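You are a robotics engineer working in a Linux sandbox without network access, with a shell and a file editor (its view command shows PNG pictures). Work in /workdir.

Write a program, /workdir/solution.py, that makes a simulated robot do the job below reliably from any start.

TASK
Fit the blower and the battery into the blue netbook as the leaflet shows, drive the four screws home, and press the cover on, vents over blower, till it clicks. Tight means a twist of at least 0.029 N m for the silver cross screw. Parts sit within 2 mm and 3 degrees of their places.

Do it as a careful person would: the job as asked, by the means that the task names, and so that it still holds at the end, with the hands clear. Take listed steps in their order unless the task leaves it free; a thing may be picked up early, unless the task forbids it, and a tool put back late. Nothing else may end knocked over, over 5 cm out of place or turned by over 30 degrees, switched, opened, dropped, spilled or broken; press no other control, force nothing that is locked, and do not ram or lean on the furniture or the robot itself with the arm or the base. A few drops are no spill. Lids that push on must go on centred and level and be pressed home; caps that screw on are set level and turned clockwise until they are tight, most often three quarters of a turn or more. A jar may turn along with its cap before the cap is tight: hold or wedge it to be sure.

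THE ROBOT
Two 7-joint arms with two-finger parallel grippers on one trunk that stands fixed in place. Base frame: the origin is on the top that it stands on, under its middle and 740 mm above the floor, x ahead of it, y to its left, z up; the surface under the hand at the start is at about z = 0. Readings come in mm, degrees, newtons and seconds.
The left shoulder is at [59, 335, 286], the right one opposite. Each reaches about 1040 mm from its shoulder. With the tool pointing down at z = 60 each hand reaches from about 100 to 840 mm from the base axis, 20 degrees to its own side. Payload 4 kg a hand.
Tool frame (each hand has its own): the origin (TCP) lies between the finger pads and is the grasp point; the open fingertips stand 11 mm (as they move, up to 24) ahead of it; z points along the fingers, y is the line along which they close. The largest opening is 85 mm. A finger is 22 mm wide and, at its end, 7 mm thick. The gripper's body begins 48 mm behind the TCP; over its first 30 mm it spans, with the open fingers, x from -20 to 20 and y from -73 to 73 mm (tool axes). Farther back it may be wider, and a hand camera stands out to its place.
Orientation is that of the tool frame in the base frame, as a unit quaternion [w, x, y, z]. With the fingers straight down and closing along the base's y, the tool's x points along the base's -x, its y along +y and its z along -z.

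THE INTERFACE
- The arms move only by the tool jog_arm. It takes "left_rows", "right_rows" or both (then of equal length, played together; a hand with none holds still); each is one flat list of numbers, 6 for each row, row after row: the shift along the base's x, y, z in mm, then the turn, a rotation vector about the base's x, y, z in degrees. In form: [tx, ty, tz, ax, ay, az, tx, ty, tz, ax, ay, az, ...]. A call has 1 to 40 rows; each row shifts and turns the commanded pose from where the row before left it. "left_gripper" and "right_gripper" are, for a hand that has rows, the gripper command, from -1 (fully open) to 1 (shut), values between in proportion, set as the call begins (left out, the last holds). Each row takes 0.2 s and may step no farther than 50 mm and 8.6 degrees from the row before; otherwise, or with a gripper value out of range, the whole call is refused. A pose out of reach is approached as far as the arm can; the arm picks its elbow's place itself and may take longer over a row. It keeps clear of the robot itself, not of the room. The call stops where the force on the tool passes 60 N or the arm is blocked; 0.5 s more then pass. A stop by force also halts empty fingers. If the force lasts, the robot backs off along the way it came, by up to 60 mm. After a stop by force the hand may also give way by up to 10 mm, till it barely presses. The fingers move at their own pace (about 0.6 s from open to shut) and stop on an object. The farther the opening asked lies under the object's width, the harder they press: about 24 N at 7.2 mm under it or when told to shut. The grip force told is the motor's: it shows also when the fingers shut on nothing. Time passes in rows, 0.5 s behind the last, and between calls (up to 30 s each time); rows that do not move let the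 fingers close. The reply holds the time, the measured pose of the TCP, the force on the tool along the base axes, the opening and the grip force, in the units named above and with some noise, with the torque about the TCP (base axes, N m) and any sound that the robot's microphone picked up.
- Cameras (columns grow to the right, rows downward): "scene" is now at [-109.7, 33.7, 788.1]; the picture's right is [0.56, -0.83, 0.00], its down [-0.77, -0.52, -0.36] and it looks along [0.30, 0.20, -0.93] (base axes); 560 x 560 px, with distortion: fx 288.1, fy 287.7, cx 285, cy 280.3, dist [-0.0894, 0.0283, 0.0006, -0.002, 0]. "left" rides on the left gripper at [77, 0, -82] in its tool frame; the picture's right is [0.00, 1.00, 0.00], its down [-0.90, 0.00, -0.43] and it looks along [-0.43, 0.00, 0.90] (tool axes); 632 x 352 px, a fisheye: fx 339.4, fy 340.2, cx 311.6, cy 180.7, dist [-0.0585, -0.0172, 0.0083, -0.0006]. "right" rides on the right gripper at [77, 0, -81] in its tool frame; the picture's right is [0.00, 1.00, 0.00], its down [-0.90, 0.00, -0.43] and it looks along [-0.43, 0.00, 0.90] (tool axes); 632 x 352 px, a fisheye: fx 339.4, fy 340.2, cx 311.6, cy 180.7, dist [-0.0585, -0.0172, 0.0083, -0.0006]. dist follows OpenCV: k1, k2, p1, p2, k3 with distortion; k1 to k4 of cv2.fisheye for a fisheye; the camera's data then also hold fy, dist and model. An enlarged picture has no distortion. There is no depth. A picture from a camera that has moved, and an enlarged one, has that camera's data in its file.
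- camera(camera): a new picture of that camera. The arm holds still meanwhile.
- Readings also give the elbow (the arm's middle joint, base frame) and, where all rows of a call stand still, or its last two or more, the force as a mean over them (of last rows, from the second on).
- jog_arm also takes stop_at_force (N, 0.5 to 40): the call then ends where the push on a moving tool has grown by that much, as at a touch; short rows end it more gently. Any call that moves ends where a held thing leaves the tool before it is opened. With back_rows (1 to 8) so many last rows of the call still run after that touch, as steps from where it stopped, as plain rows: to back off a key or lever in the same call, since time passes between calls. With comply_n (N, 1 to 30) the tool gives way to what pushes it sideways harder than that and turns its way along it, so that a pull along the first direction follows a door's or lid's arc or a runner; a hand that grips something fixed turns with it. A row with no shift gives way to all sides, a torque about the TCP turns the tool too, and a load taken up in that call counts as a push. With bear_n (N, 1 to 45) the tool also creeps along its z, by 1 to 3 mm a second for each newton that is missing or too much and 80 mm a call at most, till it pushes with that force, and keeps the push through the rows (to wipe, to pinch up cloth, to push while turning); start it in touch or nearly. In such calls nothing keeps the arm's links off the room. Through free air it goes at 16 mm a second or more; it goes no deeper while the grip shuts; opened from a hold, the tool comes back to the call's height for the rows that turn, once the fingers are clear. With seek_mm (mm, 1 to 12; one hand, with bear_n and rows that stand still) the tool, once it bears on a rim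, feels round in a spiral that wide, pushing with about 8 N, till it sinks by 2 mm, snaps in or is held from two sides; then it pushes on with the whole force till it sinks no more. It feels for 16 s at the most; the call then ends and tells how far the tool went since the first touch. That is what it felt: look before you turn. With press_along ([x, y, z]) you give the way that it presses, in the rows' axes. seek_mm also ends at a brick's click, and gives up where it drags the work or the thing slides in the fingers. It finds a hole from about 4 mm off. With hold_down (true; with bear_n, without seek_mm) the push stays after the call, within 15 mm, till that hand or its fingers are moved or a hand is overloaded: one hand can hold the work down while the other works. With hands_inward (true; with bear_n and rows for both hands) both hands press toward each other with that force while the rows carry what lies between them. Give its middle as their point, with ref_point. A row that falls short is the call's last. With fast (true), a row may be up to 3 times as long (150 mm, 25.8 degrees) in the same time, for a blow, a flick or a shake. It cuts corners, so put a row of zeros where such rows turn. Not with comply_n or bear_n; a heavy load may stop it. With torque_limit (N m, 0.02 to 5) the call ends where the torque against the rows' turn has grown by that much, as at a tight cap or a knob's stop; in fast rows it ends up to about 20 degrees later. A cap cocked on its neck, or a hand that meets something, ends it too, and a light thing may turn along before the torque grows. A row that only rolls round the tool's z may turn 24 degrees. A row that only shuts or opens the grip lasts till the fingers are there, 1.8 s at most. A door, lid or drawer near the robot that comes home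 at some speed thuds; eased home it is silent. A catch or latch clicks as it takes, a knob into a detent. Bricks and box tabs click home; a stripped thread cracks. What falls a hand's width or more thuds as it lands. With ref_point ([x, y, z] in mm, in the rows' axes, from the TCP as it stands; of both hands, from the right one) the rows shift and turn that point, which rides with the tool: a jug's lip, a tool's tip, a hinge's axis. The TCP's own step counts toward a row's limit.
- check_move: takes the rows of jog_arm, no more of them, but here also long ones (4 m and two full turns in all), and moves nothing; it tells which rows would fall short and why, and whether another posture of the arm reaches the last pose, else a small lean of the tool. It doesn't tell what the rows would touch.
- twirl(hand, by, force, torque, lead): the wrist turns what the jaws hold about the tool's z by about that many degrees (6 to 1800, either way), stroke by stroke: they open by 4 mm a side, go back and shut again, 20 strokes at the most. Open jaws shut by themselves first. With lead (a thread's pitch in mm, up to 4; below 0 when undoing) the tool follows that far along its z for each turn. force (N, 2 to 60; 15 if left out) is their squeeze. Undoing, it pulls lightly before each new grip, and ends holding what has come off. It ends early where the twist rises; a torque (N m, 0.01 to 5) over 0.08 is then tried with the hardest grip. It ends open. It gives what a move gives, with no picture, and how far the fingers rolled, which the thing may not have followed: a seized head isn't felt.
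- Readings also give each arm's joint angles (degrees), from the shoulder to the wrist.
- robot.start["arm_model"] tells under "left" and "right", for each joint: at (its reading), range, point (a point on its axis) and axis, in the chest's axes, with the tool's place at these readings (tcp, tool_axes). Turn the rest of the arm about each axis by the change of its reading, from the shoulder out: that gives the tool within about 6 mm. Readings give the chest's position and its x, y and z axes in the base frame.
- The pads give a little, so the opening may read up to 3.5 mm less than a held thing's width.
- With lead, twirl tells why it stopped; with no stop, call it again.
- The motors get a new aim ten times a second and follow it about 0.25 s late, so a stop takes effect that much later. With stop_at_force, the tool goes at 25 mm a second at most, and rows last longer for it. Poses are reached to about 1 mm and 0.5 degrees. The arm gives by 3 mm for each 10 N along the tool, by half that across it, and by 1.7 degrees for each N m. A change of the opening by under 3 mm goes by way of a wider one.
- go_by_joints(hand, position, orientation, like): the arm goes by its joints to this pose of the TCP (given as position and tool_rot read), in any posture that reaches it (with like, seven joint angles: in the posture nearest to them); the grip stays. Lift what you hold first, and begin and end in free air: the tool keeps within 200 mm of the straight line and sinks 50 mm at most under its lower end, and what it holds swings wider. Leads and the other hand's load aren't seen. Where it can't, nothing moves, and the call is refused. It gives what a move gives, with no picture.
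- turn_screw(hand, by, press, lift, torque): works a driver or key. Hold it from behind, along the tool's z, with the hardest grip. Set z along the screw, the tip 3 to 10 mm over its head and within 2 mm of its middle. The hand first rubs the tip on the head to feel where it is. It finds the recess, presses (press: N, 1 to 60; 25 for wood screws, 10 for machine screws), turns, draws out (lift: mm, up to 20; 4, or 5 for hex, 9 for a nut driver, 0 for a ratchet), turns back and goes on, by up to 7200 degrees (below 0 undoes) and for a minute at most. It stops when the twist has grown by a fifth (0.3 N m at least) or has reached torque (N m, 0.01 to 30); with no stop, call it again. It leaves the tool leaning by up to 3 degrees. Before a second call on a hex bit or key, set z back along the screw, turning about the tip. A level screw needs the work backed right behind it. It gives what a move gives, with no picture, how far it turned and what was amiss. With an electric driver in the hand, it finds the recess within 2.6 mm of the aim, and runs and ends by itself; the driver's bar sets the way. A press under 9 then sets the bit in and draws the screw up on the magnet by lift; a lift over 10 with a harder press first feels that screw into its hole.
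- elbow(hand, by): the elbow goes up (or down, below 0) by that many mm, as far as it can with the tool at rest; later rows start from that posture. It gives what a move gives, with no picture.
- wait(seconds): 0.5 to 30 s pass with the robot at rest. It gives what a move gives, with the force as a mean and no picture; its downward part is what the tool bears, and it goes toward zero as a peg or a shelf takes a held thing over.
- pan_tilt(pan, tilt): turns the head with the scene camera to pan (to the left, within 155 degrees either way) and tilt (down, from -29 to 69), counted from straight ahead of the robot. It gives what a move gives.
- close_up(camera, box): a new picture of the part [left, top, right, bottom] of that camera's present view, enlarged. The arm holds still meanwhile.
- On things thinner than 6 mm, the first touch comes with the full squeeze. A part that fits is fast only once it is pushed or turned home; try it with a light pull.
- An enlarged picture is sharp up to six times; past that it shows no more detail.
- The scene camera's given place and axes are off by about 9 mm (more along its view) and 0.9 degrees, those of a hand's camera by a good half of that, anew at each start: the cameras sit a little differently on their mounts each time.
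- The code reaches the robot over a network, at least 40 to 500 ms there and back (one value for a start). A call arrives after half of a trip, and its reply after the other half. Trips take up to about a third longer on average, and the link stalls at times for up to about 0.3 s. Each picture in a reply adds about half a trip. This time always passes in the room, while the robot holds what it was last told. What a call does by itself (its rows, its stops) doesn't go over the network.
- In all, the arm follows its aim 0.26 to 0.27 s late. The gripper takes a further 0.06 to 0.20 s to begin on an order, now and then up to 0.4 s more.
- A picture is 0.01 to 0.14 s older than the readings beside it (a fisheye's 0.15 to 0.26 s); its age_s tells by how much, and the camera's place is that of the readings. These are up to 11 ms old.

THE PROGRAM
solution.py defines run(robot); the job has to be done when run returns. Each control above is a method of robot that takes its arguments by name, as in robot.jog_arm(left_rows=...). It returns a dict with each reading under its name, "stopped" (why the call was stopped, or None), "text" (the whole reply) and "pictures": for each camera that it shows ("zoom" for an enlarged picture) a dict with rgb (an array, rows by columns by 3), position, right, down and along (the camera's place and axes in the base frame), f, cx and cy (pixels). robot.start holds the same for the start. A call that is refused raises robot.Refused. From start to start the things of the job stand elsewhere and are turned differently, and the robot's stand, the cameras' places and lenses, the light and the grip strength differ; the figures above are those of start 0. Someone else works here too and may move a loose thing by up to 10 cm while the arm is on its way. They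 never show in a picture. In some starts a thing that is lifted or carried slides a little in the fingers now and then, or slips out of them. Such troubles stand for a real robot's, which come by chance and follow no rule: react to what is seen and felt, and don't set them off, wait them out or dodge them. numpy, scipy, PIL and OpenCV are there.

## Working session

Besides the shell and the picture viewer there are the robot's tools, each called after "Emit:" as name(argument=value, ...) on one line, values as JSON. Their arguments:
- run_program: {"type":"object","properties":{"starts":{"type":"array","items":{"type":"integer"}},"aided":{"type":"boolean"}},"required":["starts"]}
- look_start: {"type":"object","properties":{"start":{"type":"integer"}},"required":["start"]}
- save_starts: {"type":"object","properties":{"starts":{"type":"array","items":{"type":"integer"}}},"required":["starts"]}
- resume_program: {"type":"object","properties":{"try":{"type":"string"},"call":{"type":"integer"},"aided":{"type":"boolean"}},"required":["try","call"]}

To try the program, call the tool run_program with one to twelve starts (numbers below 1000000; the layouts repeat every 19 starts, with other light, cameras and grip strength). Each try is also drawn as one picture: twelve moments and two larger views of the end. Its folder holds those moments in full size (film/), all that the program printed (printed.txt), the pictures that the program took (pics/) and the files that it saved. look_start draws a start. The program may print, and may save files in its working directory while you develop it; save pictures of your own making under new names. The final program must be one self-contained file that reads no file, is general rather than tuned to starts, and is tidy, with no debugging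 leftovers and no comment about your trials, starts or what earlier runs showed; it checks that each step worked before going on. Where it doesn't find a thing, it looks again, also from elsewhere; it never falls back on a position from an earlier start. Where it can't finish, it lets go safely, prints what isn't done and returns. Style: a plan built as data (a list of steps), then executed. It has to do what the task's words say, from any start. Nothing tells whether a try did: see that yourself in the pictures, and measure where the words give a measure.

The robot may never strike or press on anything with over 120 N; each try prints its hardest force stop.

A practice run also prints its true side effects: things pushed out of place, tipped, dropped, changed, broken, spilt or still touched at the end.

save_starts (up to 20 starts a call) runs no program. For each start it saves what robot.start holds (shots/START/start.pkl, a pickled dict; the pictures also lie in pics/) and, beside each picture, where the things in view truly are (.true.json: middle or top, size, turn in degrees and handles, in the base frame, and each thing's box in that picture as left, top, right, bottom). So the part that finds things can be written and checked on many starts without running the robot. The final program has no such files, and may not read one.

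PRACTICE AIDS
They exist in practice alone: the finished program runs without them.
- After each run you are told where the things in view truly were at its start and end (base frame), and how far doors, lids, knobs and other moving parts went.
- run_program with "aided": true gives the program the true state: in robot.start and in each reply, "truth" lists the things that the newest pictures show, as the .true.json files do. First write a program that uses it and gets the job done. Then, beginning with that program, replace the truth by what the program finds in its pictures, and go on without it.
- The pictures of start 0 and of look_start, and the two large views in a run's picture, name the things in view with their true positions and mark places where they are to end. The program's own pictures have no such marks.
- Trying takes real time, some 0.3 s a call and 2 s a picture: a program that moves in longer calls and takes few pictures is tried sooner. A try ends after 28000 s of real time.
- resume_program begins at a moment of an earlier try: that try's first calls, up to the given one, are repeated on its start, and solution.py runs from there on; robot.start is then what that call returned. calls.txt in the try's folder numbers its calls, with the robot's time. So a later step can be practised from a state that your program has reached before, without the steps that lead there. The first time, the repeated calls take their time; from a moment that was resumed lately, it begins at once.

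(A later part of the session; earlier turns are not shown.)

```bash
cd /workdir; cat src/h_bench.py; cat dev/hooks.py
```

```text
# ---------------------------------------------------------------- knowing where things are

WORK_LOW, WORK_HIGH = (-60, -620), (540, 950)
TILE = 65


class Bench:
    """The robot at its table, and what it knows of the things there.

    `screws` are the loose ones; `heights` has the head's height for each hole with a screw in it.
    `leads` are searches, each with its place, that may turn up a missing screw.
    """

    def __init__(self, robot):
        self.link, self.hands = Link(robot), {}
        self.room = {"table": [box(flat(), (-2000, 2000), (-2000, 2000), (-100, 0))], "trunk": TRUNK}
        for side in ("right", "left"):
            self.hands[side] = Hand(self.link, side, self.hands, self.room)
        self.head = Head(self.link, "scene", self.hands)
        self.things = things_of_the_job()
        self.netbook, self.blower, self.battery, self.cover, self.foot, self.driver = self.things
        self.screws, self.heights, self.leads, self.no_screws, self.numbers = [], {}, [], [], itertools.count(1)
        self.overview, self.viewpoints = [], itertools.cycle([(0, 0), (30, 20), (-30, -15)])
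        self.hand, self.looked = None, False
        self.driver_stowed, self.driver_yaw = True, 0.0

    def note(self, thing, pose, seat=None):
        """Remember where a thing is. `seat` is its pose in the netbook, once it is fitted there."""
        if thing is self.netbook:
            pose = flat(*pose[:2, 3], 0, yaw_of(pose))
        if thing.name in self.room and apart(thing.pose, pose) > 20:
            self.vacate(thing)
        thing.pose, thing.seat = pose, seat
        self.room[thing.name] = thing.shape.blocks(pose)
        if thing is self.foot and self.driver_stowed:
            self.note(self.driver, flat(*pose[:2, 3], DRIVER_REST, self.driver_yaw))
        if thing is self.netbook:
            for part in self.things:
                if part.seat is not None:
                    self.note(part, pose @ part.seat, part.seat)

    def vacate(self, thing):
        """The thing has left its place. The stand that it may have lain on is still there."""
        if thing.base and thing.home is None:
            self.terrain.add(thing.body.corners())
        del self.room[thing.name]

    @property
    def terrain(self):
        return self.room["clutter"][0]

    def resting_things(self):
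        return [thing for thing in self.things + self.screws if thing.name in self.room]

    def known_boxes(self):
        """Boxes round the things that are known, without the screws but with the netbook's mat."""
        return [box(self.netbook.pose, *MAT_SPANS)] + [
            block for thing in self.things for block in self.room.get(thing.name, ())]

    def relief(self, points, without=()):
        """The height of what lies at these places."""
        local = apply(inverse(self.netbook.pose), points)[..., :2]
        tops = MAT_SPANS[2][1] * np.all(np.abs(local) < (MAT_SPANS[0][1], MAT_SPANS[1][1]), -1)
        for thing in self.resting_things():
            if thing not in without:
                own = apply(inverse(thing.pose), points)
                tops = np.maximum(tops, thing.model.heights(own) + (points - own)[..., 2])
        for index, hole in enumerate(HOLES):
            tops = np.where(length(local - hole) < 3, self.heights.get(index, SCREW_SET), tops)
        return tops

    def hole(self, index, height):
        """The middle of a standoff; once the battery is in, midway between that and the middle of its tab."""
        middle = apply(self.netbook.pose, (*HOLES[index], 0))
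        if self.battery.seat is not None:
            middle = (middle + apply(self.battery.pose, (*TABS[index], 0))) / 2
        return flat(*middle[:2], height)

    # -- the two arms

    def park(self):
        """Both arms out of the way. One may have to wait for the other."""
        for hand in self.hands.values():
            with contextlib.suppress(Trouble):
                hand.park()
        for hand in self.hands.values():
            hand.park()

    def parked(self):
        return all(hand.parked for hand in self.hands.values())

    def other(self, hand):
        return next(other for other in self.hands.values() if other is not hand)

    def use(self, hand):
        """Let this hand work, with the other one parked."""
        if len(self.other(hand).load):
            raise OutOfReach("the hand that holds something can't get there")
        self.other(hand).park()
        self.hand = hand
        if not hand.calibrated:
            self.calibrate(hand)

    def face(self, point, distance, slant=0):
        """Bring the working hand's camera to face the point, or else the other hand's."""
        try:
            self.use(self.hand)
            self.hand.face(point, distance, slant)
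        except OutOfReach:
            self.use(self.other(self.hand))
            self.hand.face(point, distance, slant)

    def calibrate(self, hand):
        """Learn how the hand's camera sits on its mount, from views of the netbook with the wrist rolled."""
        for _ in range(3):
            views, way = [], -1 if hand.posture[6] < 0 else 1
            for distance, slant, roll in ((200, 20, 120), (290, 0, 40), (190, 25, -40), (230, -15, -120)):
                hand.face(self.netbook.middle, distance, slant, roll=way * roll)
                if not views:
                    self.spot(self.netbook, [hand.look(self.netbook.middle, 290)], 130)
                views.append(self.hide_parts(hand.look(self.netbook.middle, 190)))
            middle = self.netbook.middle[:2]
            fits = [search(NETBOOK, [view], middle - 30, middle + 30, 0) for view in views]
            seen = [fit.pose if fit else self.netbook.pose for fit in fits]
            fit = measure(NETBOOK, views, self.netbook.pose, 6, (10, 10, 1, 0, 0, 5), mount=hand.mount, seen=seen)
            if fit.score > 0.7:
                hand.calibrated = True
                return self.note(self.netbook, fit.pose)
            hand.mount[:] = 0
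        raise Trouble(f"the {hand.side} camera's pictures of the netbook don't agree")

    def calibrate_head(self):
        """Correct the head camera so that it sees the netbook where a hand has measured it."""
        views = [view for view in self.overview if view.mount is self.head.mount]
        seen = search(NETBOOK, views, self.netbook.middle[:2] - 40, self.netbook.middle[:2] + 40, 0)
        if seen:
            self.head.mount[:3] += (self.netbook.pose - seen.pose)[:3, 3] @ self.head.carrier[:3, :3]
            measure(NETBOOK, views, self.netbook.pose, 6, np.zeros(6), mount=self.head.mount)

    # -- seeing the whole table

    def survey(self):
        """Pictures of the whole table: from the head, and from each hand where its arm hides the table.

        Each survey is taken from a little elsewhere than the last.
        """
        pan, slant = next(self.viewpoints)
        self.park()
        self.head.face(pan, 69)
        views = [self.head.look((330, y, 0), 400) for y in (0, -620, 620)]
        self.overview = balanced(views + [self.head.look((x, y, 0), 150) for y in range(-560, 841, 280) for x in (85, 365)])
        if "walls" not in self.room:
            self.room.update(surroundings(self.overview, []))
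        left_wall = self.room["walls"][1].corners()[:, 1].min()
        for side, y in (("left", np.clip(left_wall - 330, 300, 620)), ("right", -460)):
            hand = self.hands[side]
            hand.face((170, y, 0), 450, slant, yaws=(-15, 0, 15, 165, 180, 195))
            self.overview += balanced(hand.look((130, y + dy, 0), radius) for dy, radius in ((0, 330), (-150, 160), (130, 160)))
            hand.park()

    def find_things(self):
        """Find the loose things and all obstacles in the survey's pictures."""
        for thing in self.things:
            if thing.seat is None and thing.shape is not DRIVER_STANDS and (thing.pose is None or thing.name in self.room):
                fit = self.seek(thing, self.overview, WORK_LOW, WORK_HIGH, thing.base)
                if fit and (thing.pose is None or apart(fit.pose, thing.pose) > 8):
                    self.note(thing, flat(*fit.pose[:2, 3], thing.base, yaw_of(fit.pose)))
        self.room.update(surroundings(self.overview, self.known_boxes()))
        for view in self.overview:
            if any(hand.calibrated and view.mount is hand.mount for hand in self.hands.values()):
                self.terrain.carve(view)
        for right, left in itertools.pairwise(np.linspace(WORK_LOW[1], WORK_HIGH[1], 5)):
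            self.note_specks(self.overview, (WORK_LOW[0], right), (WORK_HIGH[0], left))

    def look_round(self):
        for hand in self.hands.values():
            with contextlib.suppress(Trouble):
                hand.lift(70)
        self.survey()
        fit = search(NETBOOK, self.overview, WORK_LOW, WORK_HIGH, 0)
        if fit is None:
            raise Trouble("the netbook is not in sight")
        self.note(self.netbook, fit.pose)
        self.use(self.hands["right"])
        self.calibrate_head()
        self.find_things()
        for thing in self.things:
            if thing.pose is None:
                self.locate(self.foot if thing is self.driver else thing)
        self.looked = True

    # -- seeing one thing

    def seek(self, thing, views, low, high, base):
        if thing is self.driver:
            return fallen_driver(views, low, high, self.relief(apply(thing.pose, rect(0, 50, -3, 3) @ np.eye(2, 3)), [thing]).max())
        return search(thing.model, views, low, high, base)

    def spot(self, thing, views, margin):
        """Note the thing's pose if the views show it within `margin` of where it was, be it higher or lower."""
        middle, fits = thing.pose[:2, 3], []
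        for base in [thing.pose[2, 3]] + [0, 10, 20] * (thing.name in SEATS):
            if not any(fit.score > 0.75 for fit in fits):
                fits += filter(None, [self.seek(thing, views, middle - margin, middle + margin, base)])
        if fits:
            self.note(thing, max(fits, key=lambda fit: fit.score).pose, thing.seat)
        return bool(fits)

    def hide_parts(self, view):
        """Mark where the view shows things that lie in the netbook."""
        for part in (self.blower, self.battery):
            if part.name in self.room and self.netbook.body.distance(part.pose[:3, 3]) < 0:
                view.hide(part.body.corners())
        return view

    def track_netbook(self, view):
        """Refine the netbook's pose from a picture of a part of it. False if it isn't where it was."""
        fit = measure(NETBOOK, [self.hide_parts(view)], self.netbook.pose, 2, (0.7, 0.7, 0, 0, 0, 0.2))
        if fit.score > 0.6:
            self.note(self.netbook, fit.pose)
        return fit.score > 0.6

    def view_of(self, thing, margin, slant=0):
        """A picture from above of the thing and of `margin` round it."""
        radius = thing.model.radius + margin
        least, slant = (260, slant + 20) if thing is self.foot else (170, slant)
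        self.face(thing.middle, np.clip(2 * radius - 50, least, 430), slant)
        view = self.hand.look(thing.middle, radius)
        self.terrain.carve(view)
        return view

    def locate(self, thing):
        """Measure the thing from close by, looking farther afield if need be. Gives the picture.

        With something in the hand the arm stays low, and takes no survey.
        """
        for last_try, slant in ((False, 0), (False, 0), (False, 12), (True, -12)):
            if thing.pose is not None:
                before, view = thing.pose, self.view_of(thing, 25, slant)
                if self.spot(thing, [view], 25):
                    if apart(before, thing.pose) < 20:
                        return view
                    continue
                margin = 240 if thing is self.driver else 130
                if self.spot(thing, [self.view_of(thing, margin, slant)], margin):
                    continue
            if not (last_try or len(self.hand.load)):
                self.survey()
                self.find_things()
        raise Trouble(f"the {thing.name} is not in sight")

    def check_foot(self):
        """Measure the foot and see whether the screwdriver stands in it. Gives the picture."""
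        view = self.locate(self.foot)
        neck = apply(self.foot.pose, corners((-3, 0, 3), (-3, 0, 3), range(31, 62, 2)))
        if is_handle(view.sample(neck[None])[0]).mean() < 0.05:
            self.lose_driver(self.foot.pose)
            raise Trouble("the screwdriver is not in its foot")
        return view

    def lose_driver(self, pose):
        self.driver.shape, self.driver_stowed = DRIVER_LIES, False
        self.note(self.driver, flat(*pose[:2, 3]))

    # -- seeing screws

    def note_screw(self, shape, pose):
        """The loose screw at this pose, be it known or new."""
        screw = next((screw for screw in self.screws if apart(screw.pose, pose) < 7), None)
        if screw is None:
            screw = Thing(f"screw {next(self.numbers)}", shape)
            self.screws.append(screw)
        screw.shape = shape
        self.note(screw, pose)
        return screw

    def forget(self, screw):
        self.screws.remove(screw)
        self.room.pop(screw.name, None)

    def dismiss(self, screw):
        """What was taken for a screw is none, or is gone."""
        self.forget(screw)
        self.no_screws.append(screw.pose)

    def may_be_screw(self, pose):
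        taken = self.no_screws + [self.hole(index, 0) for index in self.heights]
        return all(apart(pose, other) > 5 for other in taken)

    def note_specks(self, views, low, high):
        for own in by_camera(views):
            for pose in (flat(*spot) for spot in specks(own, low, high, self.known_boxes())):
                if self.may_be_screw(pose) and all(apart(pose, screw.pose) > 18 for screw in self.screws):
                    self.note_screw(SCREW_STANDS, pose)

    def resting(self, view, pose, level):
        """Where a screw rests that shows at this pose, with its top `level` over that."""
        pixel, bases = view.pixels(apply(pose, (0, 0, level))), np.arange(0, 30, 0.2)
        tops = np.array([view.ground(pixel, base + level) for base in bases])
        best = np.argmin(10 * np.abs(self.relief(tops, self.screws) - bases) + np.abs(bases - pose[2, 3]))
        return flat(*tops[best, :2], bases[best], yaw_of(pose))

    def screws_in(self, view, place, radius):
        """The shapes and poses of the loose screws that the view shows within `radius` of a place."""
        heads = screw_heads([view], place, radius, place[2], 3 + radius // 4)
        seen = [(SCREW_LIES, pose) for pose in lying_screws(view, place, radius, place[2])]
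        seen += [(SCREW_STANDS, head.pose) for head in heads if is_screw(head)]
        seen += [(SCREW_ON_ITS_HEAD, head_down_screw(view, head)) for head in heads]
        found = []
        for shape, pose in seen:
            if pose is not None:
                pose = self.resting(view, pose, shape.model.level)
                if self.may_be_screw(pose) and all(apart(pose, other) > 6 for _, other in found):
                    found.append((shape, pose))
        return found

    def locate_screw(self, screw):
        """Measure a screw from close by, however it rests. Gives the picture."""
        for slant in (0, 15, -10):
            before, view = screw.pose, self.view_of(screw, 18, slant)
            seen = self.screws_in(view, screw.pose[:3, 3], 16)
            if seen:
                screw.shape, pose = min(seen, key=lambda entry: apart(entry[1], screw.pose))
                screw.sure = True
                self.note(screw, pose)
                if slant or abs(pose - before)[2, 3] < 4:
                    return view
        self.dismiss(screw)
        self.suspect(screw.pose, screw.sure)
        raise Trouble("a screw is not where it was")

    def scan(self, x, y):
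        """Look for screws on a stretch of bare table, from a slant, which shows their shanks."""
        self.face(np.array([x, y, 0]), 330, 30)
        views = balanced(self.hand.look((x + dx, y + dy, 0), 85) for dx, dy in corners((-65, 65), (-65, 65)))
        self.note_specks(views, (x - 150, y - 150), (x + 150, y + 150))

    def comb(self, x, y):
        """Look for screws from close by, whatever they lie on."""
        around = corners(*[np.arange(-30, 31, 10)] * 2, (0,)) + (x, y, 0)
        place = np.array([x, y, np.median(self.relief(around, self.screws))])
        self.face(place, 170)
        for shape, pose in self.screws_in(self.hand.look(place, 45), place, 42):
            self.note_screw(shape, pose)

    def suspect(self, pose, sure=True):
        """A screw is missing, perhaps near this pose. If it surely was there, that is the first place to search."""
        middle, *tiles = sorted(corners(*[(-TILE, 0, TILE)] * 2) + pose[:2, 3], key=lambda tile: length(tile - pose[:2, 3]))
        leads = [(self.comb, middle), (self.scan, middle), *[(self.comb, tile) for tile in tiles]]
        self.leads = leads + self.leads if sure else self.leads + leads[1:2]

    def plan_search(self):
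        """Leads for the whole table, for the netbook and for the surroundings of each other thing."""
        self.no_screws, middle = [], self.netbook.middle[:2]
        shift = np.random.default_rng(next(self.numbers)).uniform(-20, 20, 2)
        stretches = sorted(corners((90, 330), middle[1] + np.arange(-700, 300, 240)) + shift,
                           key=lambda spot: length(spot - (100, middle[1] - 280)))
        tiles = [apply(self.netbook.pose, corners(np.arange(-2.5, 3) * TILE, np.arange(-1.5, 2) * TILE, (0,))),
                 *[apply(thing.pose, corners(*[(-TILE / 2, TILE / 2)] * 2, (0,))) for thing in (self.foot, self.cover)],
                 apply(self.battery.home, corners(np.arange(-1.5, 2) * TILE, (-TILE / 2, TILE / 2), (0,)))]
        self.leads = [(self.scan, spot) for spot in stretches] + [(self.comb, tile[:2] + shift) for tile in np.vstack(tiles)]

    def leads_followed(self):
        return not self.leads or len(self.screws) + len(self.heights) >= len(HOLES)

    def follow_leads(self):
        while not self.leads_followed():
            look, (x, y) = self.leads.pop(0)
            with contextlib.suppress(OutOfReach):
                look(x, y)

# ======== development hooks ========
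import pickle as _pk, time as _time, traceback as _tb, os as _os, sys as _sys
LOG=[]; TAG=['']; TRUTH=[None]; CALLS=[]; WALL={}; FIT=[None]
_T0=_time.time(); _PICS=open('pics.bin','wb')
_look=Camera.look
def _logged(self,point,radius,at_load=False):
    v=_look(self,point,radius,at_load)
    if v is not None:
        d=dict(rgb=cv2.imencode('.png',v.rgb.astype(np.uint8))[1].tobytes(),f=v.f,centre=v.centre,carrier=v.carrier,aim=v.aim,mount=v.mount.copy(),
               clear=cv2.imencode('.png',v.clear)[1].tobytes(),cam=self.name,t=self.link.now['t'],point=np.array(point,float),radius=radius,
               tag=TAG[0]+':'+'<'.join(_sys._getframe(i).f_code.co_name for i in (2,3,4)),truth=TRUTH[0],call=len(CALLS))
        if self.name!='scene':
            d.update(tool=self.pose,opening=self.opening)
            if FIT[0] and FIT[0].held: d['held']=(FIT[0].held.thing.name,FIT[0].held.grip)
        _pk.dump(d,_PICS); _PICS.flush(); LOG.append(None); v.index=len(LOG)-1
    return v
Camera.look=_logged
_call=Link.call; _SEEN={}; _CALLS=open('calls.bin','wb')
def _called(self,control,**a):
    t=_time.time()
    try: r=_call(self,control,**a)
    except Stuck as e:
        say('   !! REFUSED',control,str(e)[-70:],*([a['hand'],'from',np.round(self.now[a['hand']+'_joint angles']).tolist(),'to',np.round(a['like']).tolist(),np.round(a['position']).tolist()] if control=='go_by_joints' else [])); raise
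    w=WALL.setdefault(control,[0,0]); w[0]+=1; w[1]+=_time.time()-t
    if r.get('truth'):
        TRUTH[0]=r['truth']
        for t in r['truth']:
            seen=_SEEN.setdefault(t['name'],[]); c=np.array(t['centre'])
            if not any(length(c-o)<3 and abs(t.get('tilt',0)-tl)<8 for o,tl in seen):
                if len(CALLS)>45 and not (FIT[0].held and FIT[0].held.thing.name.split()[0] in t['name'] and length(FIT[0].held_pose[:2,3]-c[:2])<25): say('   TRUE',t['name'],t['centre'],t['yaw'],t.get('tilt'),'(first)' if not seen else '')
                seen.append((c,t.get('tilt',0)))
    CALLS.append((control,{k:np.array(v) if isinstance(v,np.ndarray) else v for k,v in a.items()},{k:v for k,v in r.items() if k not in('pictures','truth','arm_model')},TAG[0])); _pk.dump(CALLS[-1],_CALLS); _CALLS.flush(); CALLS[-1]=None
    for l in r['text'].splitlines():
        if any(k in l for k in('heard','leant','left the tool','blocked')): say('   !!',control,l[:150])
    return r
Link.call=_called
_OUT=open('trace.txt','w',buffering=1)
def say(*a): print(f'[{len(CALLS)} p{len(LOG)} t{CALLS and FIT[0].link.now["t"] or 0:.0f}]',*a,file=_OUT)
def show(T): return np.round(np.r_[T[:3,3],yaw_of(T),tilt_of(T)],1).tolist()
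def brief(x):
    if isinstance(x,Fit): return f'Fit({show(x.pose)} {x.score:.2f} {x.shown:.2f})'
    if isinstance(x,Sighting): return f'Head({show(x.pose)[:3]} {x.ring:.2f} {x.cross:.2f})'
    if isinstance(x,Grasp): return f'Grasp({x.hand.side} {show(x.hold@inverse(DOWN))} {x.posture.round().tolist()} {x.score:.0f})'
    if isinstance(x,Driving): return f'Driving({brief(x.stance)} {x.stroke})'
    if isinstance(x,Stance) and x.posture is None: return 'Stance(None)'
    if isinstance(x,Stance): return f'Stance({show(x.pose@inverse(DOWN))} {None if x.posture is None else x.posture.round().tolist()} {x.score:.0f})'
    if isinstance(x,(Thing,)): return x.name
    if isinstance(x,Shape): return str(shape_name(x))
    if isinstance(x,Hand): return x.side
    if isinstance(x,View): return f'p{x.index}'
    if isinstance(x,Model): return [k for k,v in globals().items() if v is x][0]
    if isinstance(x,np.ndarray): return str(show(x)) if x.shape==(4,4) else str(np.round(x,1).tolist())
    if isinstance(x,(list,tuple)): return '['+' '.join(brief(y) for y in x[:6])+']'
    if isinstance(x,(float,np.floating)): return f'{x:.2f}'
    return str(x)
_depth=[0]
def watch(owner,name,args=9,inner=False):
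    f=owner[name] if isinstance(owner,dict) else getattr(owner,name)
    def g(*a,**k):
        quiet=_depth[0]>0; _depth[0]+=not inner
        try: r=f(*a,**k)
        finally: _depth[0]-=not inner
        b=a if isinstance(owner,dict) else a[1:]
        if not quiet: say(' ',name,*[brief(x) for x in b[:args]],'->',brief(r))
        return r
    if isinstance(owner,dict): owner[name]=g
    else: setattr(owner,name,g)
for _n,_k in (('search',2),('fit_lying',2),('measure',2),('screw_heads',0),('specks',0),('fallen_driver',0)): watch(globals(),_n,_k)
for _n,_k in (('best_grasp',1),('driving',2),('free_place',1),('screws_in',3)): watch(Fitter,_n,_k)
for _n,_k in (('feel',2),('take',1),('hold',2),('sits',1),('lower_fingers',2),('make_way',1)): watch(Fitter,_n,_k,True)
_jog=Hand.jog
def _jogged(self,rows,**o):
    r=_jog(self,rows,**o)
    if 'bear_n' in o or self.side+'_gripper' in o or (o.get('stop_at_force')==4 and r['stopped']):
        h=FIT[0].held
        say('  jog',{k:v for k,v in o.items() if k!='ref_point'},show(FIT[0].held_pose if h else self.pose),'j3,7',self.posture[[2,6]].round().tolist(),'open',self.opening,r[self.side+'_contact_force'],r[self.side+'_torque'],(r['stopped'] or '')[:60])
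    return r
Hand.jog=_jogged
_cmd=Hand.command
def _cmded(self,control,**a):
    r=_cmd(self,control,**a)
    if control=='turn_screw':
        h=FIT[0].held; say('  turn',a['by'],'->',r.get('turned'),r['stopped'],show(FIT[0].held_pose),self.posture.round().tolist(),'open',self.opening)
    return r
Hand.command=_cmded

SHAPES={k:v for k,v in list(globals().items()) if isinstance(v,Shape)}
def shape_name(x): return next((k for k,v in SHAPES.items() if v is x),None)
def snapshot(f):
    return dict(call=len(CALLS),start={k:v for k,v in _START[0].items() if k!='truth'},room={k:[tuple(b) if isinstance(b,Box) else dict(taken=np.packbits(b.taken),tall=np.packbits(b.tall),shape=b.taken.shape) for b in v] for k,v in f.room.items()},
        mounts={k:c.mount.copy() for k,c in {**f.hands,'scene':f.head}.items()},cal={k:h.calibrated for k,h in f.hands.items()},
        things={t.name:(t.pose,t.seat,t.home,shape_name(t.shape)) for t in f.things+f.screws},hand=f.hand and f.hand.side,
        held=f.held and (f.held.thing.name,f.held.grip,len(f.hand.load)),leads=[(l.__name__,p) for l,p in f.leads],heard=f.link.heard,
        plain=_pk.loads(_pk.dumps({k:v for k,v in f.__dict__.items() if isinstance(v,(bool,int,float,set,str)) or k in('heights','no_screws','misses')})))
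_START=[None]
def _unbox(b):
    if not isinstance(b,dict): return Box(*b)
    t=Terrain.__new__(Terrain); un=lambda a:np.unpackbits(a)[:np.prod(b['shape'])].reshape(b['shape'])>0
    t.chart=Chart([],Terrain.LOW,Terrain.HIGH,0,Terrain.SCALE); t.tall=un(b['tall']); t.mark(un(b['taken'])); return t
def restore(robot,S,now=None):
    now=now or robot.start; robot.start=S['start']; f=_Fitter(robot); f.link.now=now
    f.room.clear(); f.room.update({k.replace('foot',"screwdriver's foot") if k=='foot' else k:[_unbox(b) for b in v] for k,v in S['room'].items()})
    for k,c in {**f.hands,'scene':f.head}.items(): c.mount[:]=S['mounts'][k]
    for k,h in f.hands.items(): h.calibrated=S['cal'][k]
    by={t.name:t for t in f.things}; by['foot']=f.foot
    for n,v in S['things'].items():
        if n not in by: by[n]=Thing(n,SCREW_STANDS); f.screws.append(by[n])
        t=by[n]; t.pose,t.seat=v[:2]
        if len(v)>2: t.home=v[2]; t.shape=SHAPES.get(v[3],t.shape)
    for n,p in S.get('screws',()): t=Thing(n,SCREW_STANDS); t.pose=p; f.screws.append(t)
    f.numbers=itertools.count(50); f.hand=f.hands.get(S['hand']); f.__dict__.update(S['plain'])
    if 'leads' not in S: f.heights={}; f.looked=True; del f.__dict__['clicked']
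    f.leads=[(getattr(f,n),p) for n,p in S.get('leads',())]; f.link.heard=S.get('heard','')
    if S['held']:
        f.hold(by[S['held'][0]],S['held'][1])
        if len(S['held'])>2 and not S['held'][2]: f.hand.load=NO_LOAD
    return f
STATES={}
_STATES=open('states.bin','wb')
def _stream(path):
    f=open(path,'rb')
    while f.peek(1): yield _pk.load(f)
_make_plan=make_plan; _run=run; _Fitter=Fitter
RESUME=None; SKIP=(); LIMIT=999
class Halt(BaseException): pass
def make_plan(f):
    FIT[0]=f
    def wrap(step):
        def action():
            n=len(STATES)
            if n>=LIMIT: raise Halt()
            TAG[0]=str(n); _pk.dump(snapshot(f),_STATES); _STATES.flush(); STATES[n]=None; say('STEP',n,step.words,'| screws',[(shape_name(s.shape)[6:8],*show(s.pose)[:3]) for s in f.screws],{k:round(float(v),1) for k,v in f.heights.items()})
            try: return step.action()
            except Exception as e:
                say('TROUBLE' if isinstance(e,Trouble) else 'CRASH',repr(e),'at',' < '.join(x.name for x in _tb.extract_tb(e.__traceback__)[::-1] if x.name not in('g','action')))
                if not isinstance(e,Trouble): say(_tb.format_exc())
                raise
        return step._replace(action=action)
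    return [wrap(s) for s in _make_plan(f) if not any(w in s.words for w in SKIP)]
def run(robot):
    global Fitter
    TRUTH[0]=robot.start.get('truth'); _START[0]=robot.start
    if RESUME:
        _p=f'/workdir/runs/{RESUME[0]}/states'; S=(list(_stream(_p+'.bin')) if _os.path.exists(_p+'.bin') else _pk.load(open(_p+'.pkl','rb')))[RESUME[1]]; _START[0]=S['start']; f=restore(robot,S); Fitter=lambda robot: f
    try: _run(robot)
    except Halt: say('HALT')
    except Exception as e:
        say('CRASH',_tb.format_exc()); print('CRASH',repr(e)[:100])
    finally:
        say('END wall',round(_time.time()-_T0),'cpu',round(_time.process_time()),'MB',__import__('resource').getrusage(0).ru_maxrss//1024,{k:(n,round(t)) for k,(n,t) in WALL.items()})
```

```bash
cd /workdir; ls runs | tail -15; cat src/b_models.py
```

```text
045_start111
045_start115
045_start116
045_start118
045_start119
046_start120
046_start121
046_start122
046_start123
046_start124
046_start125
046_start126
046_start127
046_start128
046_start129

# ---------------------------------------------------------------- what the things look like

def disc(u, v, radius, start=0, end=360):
    angles = np.radians(np.arange(start, end + 1e-6, 15))
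    return np.stack([u + radius * np.cos(angles), v + radius * np.sin(angles)], 1)


def rect(u0, u1, v0, v1, radius=0):
    centres = ((u1 - radius, v1 - radius), (u0 + radius, v1 - radius),
               (u0 + radius, v0 + radius), (u1 - radius, v0 + radius))
    return np.vstack([disc(u, v, radius, 90 * i, 90 * i + 90) for i, (u, v) in enumerate(centres)])


def around(u, v, half):
    return rect(u - half, u + half, v - half, v + half)


# How a part stands out from what lies round it, as weights on red, green and blue.
LIGHTER, BLUER, GREENER = np.array([[.58, .58, .58], [-.75, -.2, .95], [-.5, 1, -.5]])
DARKER, WARMER, ANYHOW = -LIGHTER, -BLUER, np.zeros(3)
MAT, BLUE, BLACK = (95, 120, 100), (40, 75, 130), (45, 45, 47)
DARK, GREY, SILVER, WHITE = (70, 70, 72), (125, 125, 130), (155, 155, 162), (205, 205, 205)
COPPER, BRASS, GREEN = (160, 95, 55), (170, 135, 50), (35, 145, 55)

# A part is an outline at the height `top`; a solid one reaches down to `bottom`.
Part = namedtuple("Part", "outline top colour contrast bottom", defaults=(None, None))


class Model:
    """A thing as painted parts (to find it) and as points on their edges (to measure it)."""

    def __init__(self, parts, level, spacing, round_=False):
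        self.parts, self.level, self.round = parts, level, round_
        outlines = np.vstack([part.outline for part in parts])
        self.radius = length(outlines).max()
        self.grain = self.radius / 400
        self.rasters = [self.raster(part.outline) for part in parts]
        rows = []
        for index, part in enumerate(parts):
            if part.contrast is None:
                continue
            ring = np.vstack([part.outline, part.outline[:1]])
            run = np.r_[0, np.cumsum(length(np.diff(ring, axis=0)))]
            count = max(6, int(run[-1] / spacing))
            stations = (np.arange(count) + 0.5) * run[-1] / count
            before, points, after = (np.stack([np.interp(stations + ds, run, ring[:, i]) for i in (0, 1)], 1)
                                     for ds in (-0.4, 0, 0.4))
            for point, (du, dv), straight in zip(points, unit(after - before), length(after - before) > 0.78):
                if straight:
                    bottom = part.top if part.bottom is None else part.bottom
                    rows.append([*point, part.top, dv, -du, 0, bottom, index, *part.contrast])
        rows = np.array(rows)
        self.points, self.normals, self.bottoms = rows[:, :3], rows[:, 3:6], rows[:, 6]
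        self.owners, self.contrasts = rows[:, 7].astype(int), rows[:, 8:]

    def raster(self, outline):
        image = np.zeros((803, 803), np.uint8)
        return cv2.fillPoly(image, [np.round(outline / self.grain + 401).astype(np.int32)], 1) > 0

    def within(self, raster, points):
        column, row = np.moveaxis(np.clip(np.round(points[..., :2] / self.grain + 401), 0, 802).astype(int), -1, 0)
        return raster[row, column]

    def edges(self, eye):
        """The edge points as seen from `eye` (in the thing's axes), and which of them show."""
        points = self.points.copy()
        facing = np.sum(self.normals * (eye - points), 1) > 0
        points[facing, 2] = self.bottoms[facing]
        rays = eye - points
        shown = np.full(len(points), eye[2] > points[:, 2].max())
        outside = points + 0.5 * self.normals
        for index, (part, raster) in enumerate(zip(self.parts, self.rasters)):
            if part.bottom is None:
                continue
            for height in np.linspace(part.bottom, part.top, 3):
                rise = np.maximum(height - points[:, 2], 0)
                crossing = outside + rays * (rise / np.maximum(rays[:, 2], 1))[:, None]
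                shown &= ~(self.within(raster, crossing) & (self.owners < index) & (part.top > points[:, 2] + 0.05))
        return points, shown

    def heights(self, points):
        """How high the thing is over these points, which are in its own axes."""
        heights = np.full(points.shape[:-1], -np.inf)
        for part, raster in zip(self.parts, self.rasters):
            heights[self.within(raster, points)] = part.top
        return heights

    def painted(self, yaw, scale):
        """The thing from above, `scale` mm a pixel, and the pixels that belong to it or its edge."""
        half, fine = int(self.radius / scale) + 4, 3
        size = (2 * half + 1) * fine
        image, mask = np.full((size, size, 3), MAT, np.uint8), np.zeros((size, size), np.uint8)
        for part in self.parts:
            outline = part.outline @ flat(yaw=yaw)[:2, :2].T * fine / scale + (size - 1) / 2
            cv2.fillPoly(image, [np.round(outline).astype(np.int32)], part.colour)
            cv2.fillPoly(mask, [np.round(outline).astype(np.int32)], 1)
        image = cv2.resize(image, (2 * half + 1,) * 2, interpolation=cv2.INTER_AREA)
        return image, cv2.dilate(mask[1::fine, 1::fine], np.ones((5, 5), np.uint8))


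HOLES = ((-107, -60), (-60, -17), (60, -17), (107, -60))
TABS = [(u, v + 50) for u, v in HOLES]

NETBOOK = Model([
    Part(rect(-139.9, 139.9, -94.9, 94.9, 6), 24, BLUE, BLUER, 4.5),
    Part(rect(-137.8, 137.8, -92.8, 92.8, 4), 23.6, BLACK, WARMER),
    Part(rect(-137, 137, -92, 92), 10, BLACK),
    Part(rect(-133, 133, -89, 89), 10, GREY),
    Part(rect(-40, 133, 4, 88), 12.6, BLUE, BLUER),
    Part(rect(-110, -58, 75, 90), 20, COPPER),
    Part(rect(12, 44, 36, 68), 14.8, SILVER, LIGHTER),
    Part(np.array([(-58, 77), (-36, 77), (-20, 71), (-8, 57), (7, 48), (39, 48),
                   (39, 56), (9, 56), (-3, 63), (-15, 77), (-34, 85), (-58, 85)]), 18, COPPER),
    *[Part(rect(u - 9.5, u + 9.5, v - 1.5, v + 1.5), 15, DARK) for u in (-86.5, 86.5) for v in (-22, -78)],
    *[Part(rect(u - 1.5, u + 1.5, -44, -28), 15, DARK) for u in (-102, 102)],
    Part(rect(66, 88, 30, 74), 15, MAT),
    Part(rect(68.9, 85.1, 35.9, 62.1), 15.6, WHITE, LIGHTER),
    Part(rect(19.9, 40.1, 4.9, 11.1), 15.6, WHITE, LIGHTER),
    *[Part(rect(119.9, 135.1, v - 7.1, v + 7.1), 18.1, WHITE, LIGHTER) for v in (18, 42, 66)],
    *[Part(rect(u - 9, u + 9, -88, -29), 18, BLACK) for u in (-125, 125)],
    *[Part(disc(u, v, 4.2), 16.4, BRASS, WARMER) for u, v in HOLES],
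], level=16, spacing=5)

BLOWER = Model([
    Part(rect(24, 35.7, -4.1, 6.1), 4.9, BLACK, DARKER, 4.3),
    Part(rect(-35.7, -16, -24.1, -13.9), 4.9, BLACK, DARKER, 4.3),
    Part(disc(30, 1, 2), 4.9, MAT),
    Part(disc(-30, -19, 2), 4.9, MAT),
    Part(np.vstack([disc(0, -3, 24.45, 180, 360), [[24.45, 27.8], [-24.45, 27.8]]]), 8.2, SILVER, ANYHOW, 0.9),
    Part(disc(0, -3, 17.45), 8.3, DARK, DARKER),
    Part(disc(0, -3, 6.8), 9, WHITE, LIGHTER),
], level=8, spacing=2)

BATTERY = Model([
    *[Part(around(u, v, 7), 8, BLACK, DARKER, 7.2) for u, v in TABS],
    *[Part(disc(u, v, 2.25), 7.8, MAT, LIGHTER) for u, v in TABS],
    Part(rect(20.5, 39.5, 26, 34), 7, WHITE),
    Part(rect(-99.8, 99.8, -25.85, 25.85), 9, BLACK, DARKER, -0.5),
    Part(rect(58, 94.4, -3.35, 18.7), 9.7, WHITE, LIGHTER),
], level=10, spacing=3)

STRIPS = (73.7, -66.1)
COVER = Model([
    Part(rect(-139.9, 139.9, -94.9, 94.9, 8), 5.4, BLUE, BLUER, 3),
    *[Part(rect(u - 1.35, u + 1.35, v - 6.45, v + 6.45), 6.5, BLACK, DARKER)
      for u in np.linspace(-110.8, -58.8, 11) for v in (24, 40, 56)],
    Part(rect(-22, 60, -33, -4), 6, (45, 70, 110)),
    *[Part(rect(-109.7, 109.7, v - 4.9, v + 4.9, 2), 12.6, BLACK, WARMER, 7) for v in STRIPS],
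], level=6, spacing=5)

# The upright screwdriver as the hand that holds it sees it: the lower end of its handle, and that of its collar.
HANDLE_END = 39.7
HANDLE_BODY = [Part(disc(0, 0, 8.6), 52, GREEN, None, 40.5), Part(disc(0, 0, 8.6), 127, GREEN, None, 52)]
DRIVER = Model([Part(disc(0, 0, 8.5), HANDLE_END, GREEN, GREENER), *HANDLE_BODY], level=128, spacing=0.7, round_=True)
COLLAR = Model([Part(disc(0, 0, 5.1), 22.3, BLACK, DARKER), Part(disc(0, 0, 5.2), 39, BLACK, None, 23.1), *HANDLE_BODY],
               level=128, spacing=0.4, round_=True)

HANDLE = np.array([(-31, 5), (-26, 8.1), (-19, 8.5), (-8, 7.2), (2, 8.3), (15, 9.8), (34, 10.6), (46, 10.4),
                   (64.5, 9.3), (67, 4)])
LYING_DRIVER = Model([
    Part(rect(-64, -45, -2, 2), 10.6, SILVER, ANYHOW),
    Part(rect(-45, -31, -4.6, 4.6), 10.6, BLACK, DARKER),
    Part(np.vstack([HANDLE * (1, -1), HANDLE[::-1]]), 10.6, GREEN, ANYHOW),
    Part(rect(-14, 16, -7, 7), 10.6, DARK),
], level=10.6, spacing=3)

FOOT = Model([
    Part(disc(0, 0, 29.9), 5.2, BLACK, DARKER, 0.4),
    Part(disc(0, 0, 11), 39, BLACK, None, 5.2),
], level=4, spacing=3, round_=True)

SCREW = Model([Part(disc(0, 0, 3.05), 12, SILVER, ANYHOW)], level=12, spacing=0.5, round_=True)

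LYING_SCREW = Model([
    Part(np.vstack([disc(-4.6, 0.65, 1.3, 90, 180), disc(-4.6, -0.65, 1.3, 180, 270), [(0.9, -1.95), (0.9, -3.5)],
                    disc(4.2, -0.9, 2.6, 270, 360), disc(4.2, 0.9, 2.6, 0, 90), [(0.9, 3.5), (0.9, 1.95)]]),
         3.2, SILVER, ANYHOW),
], level=3.2, spacing=0.5)
```

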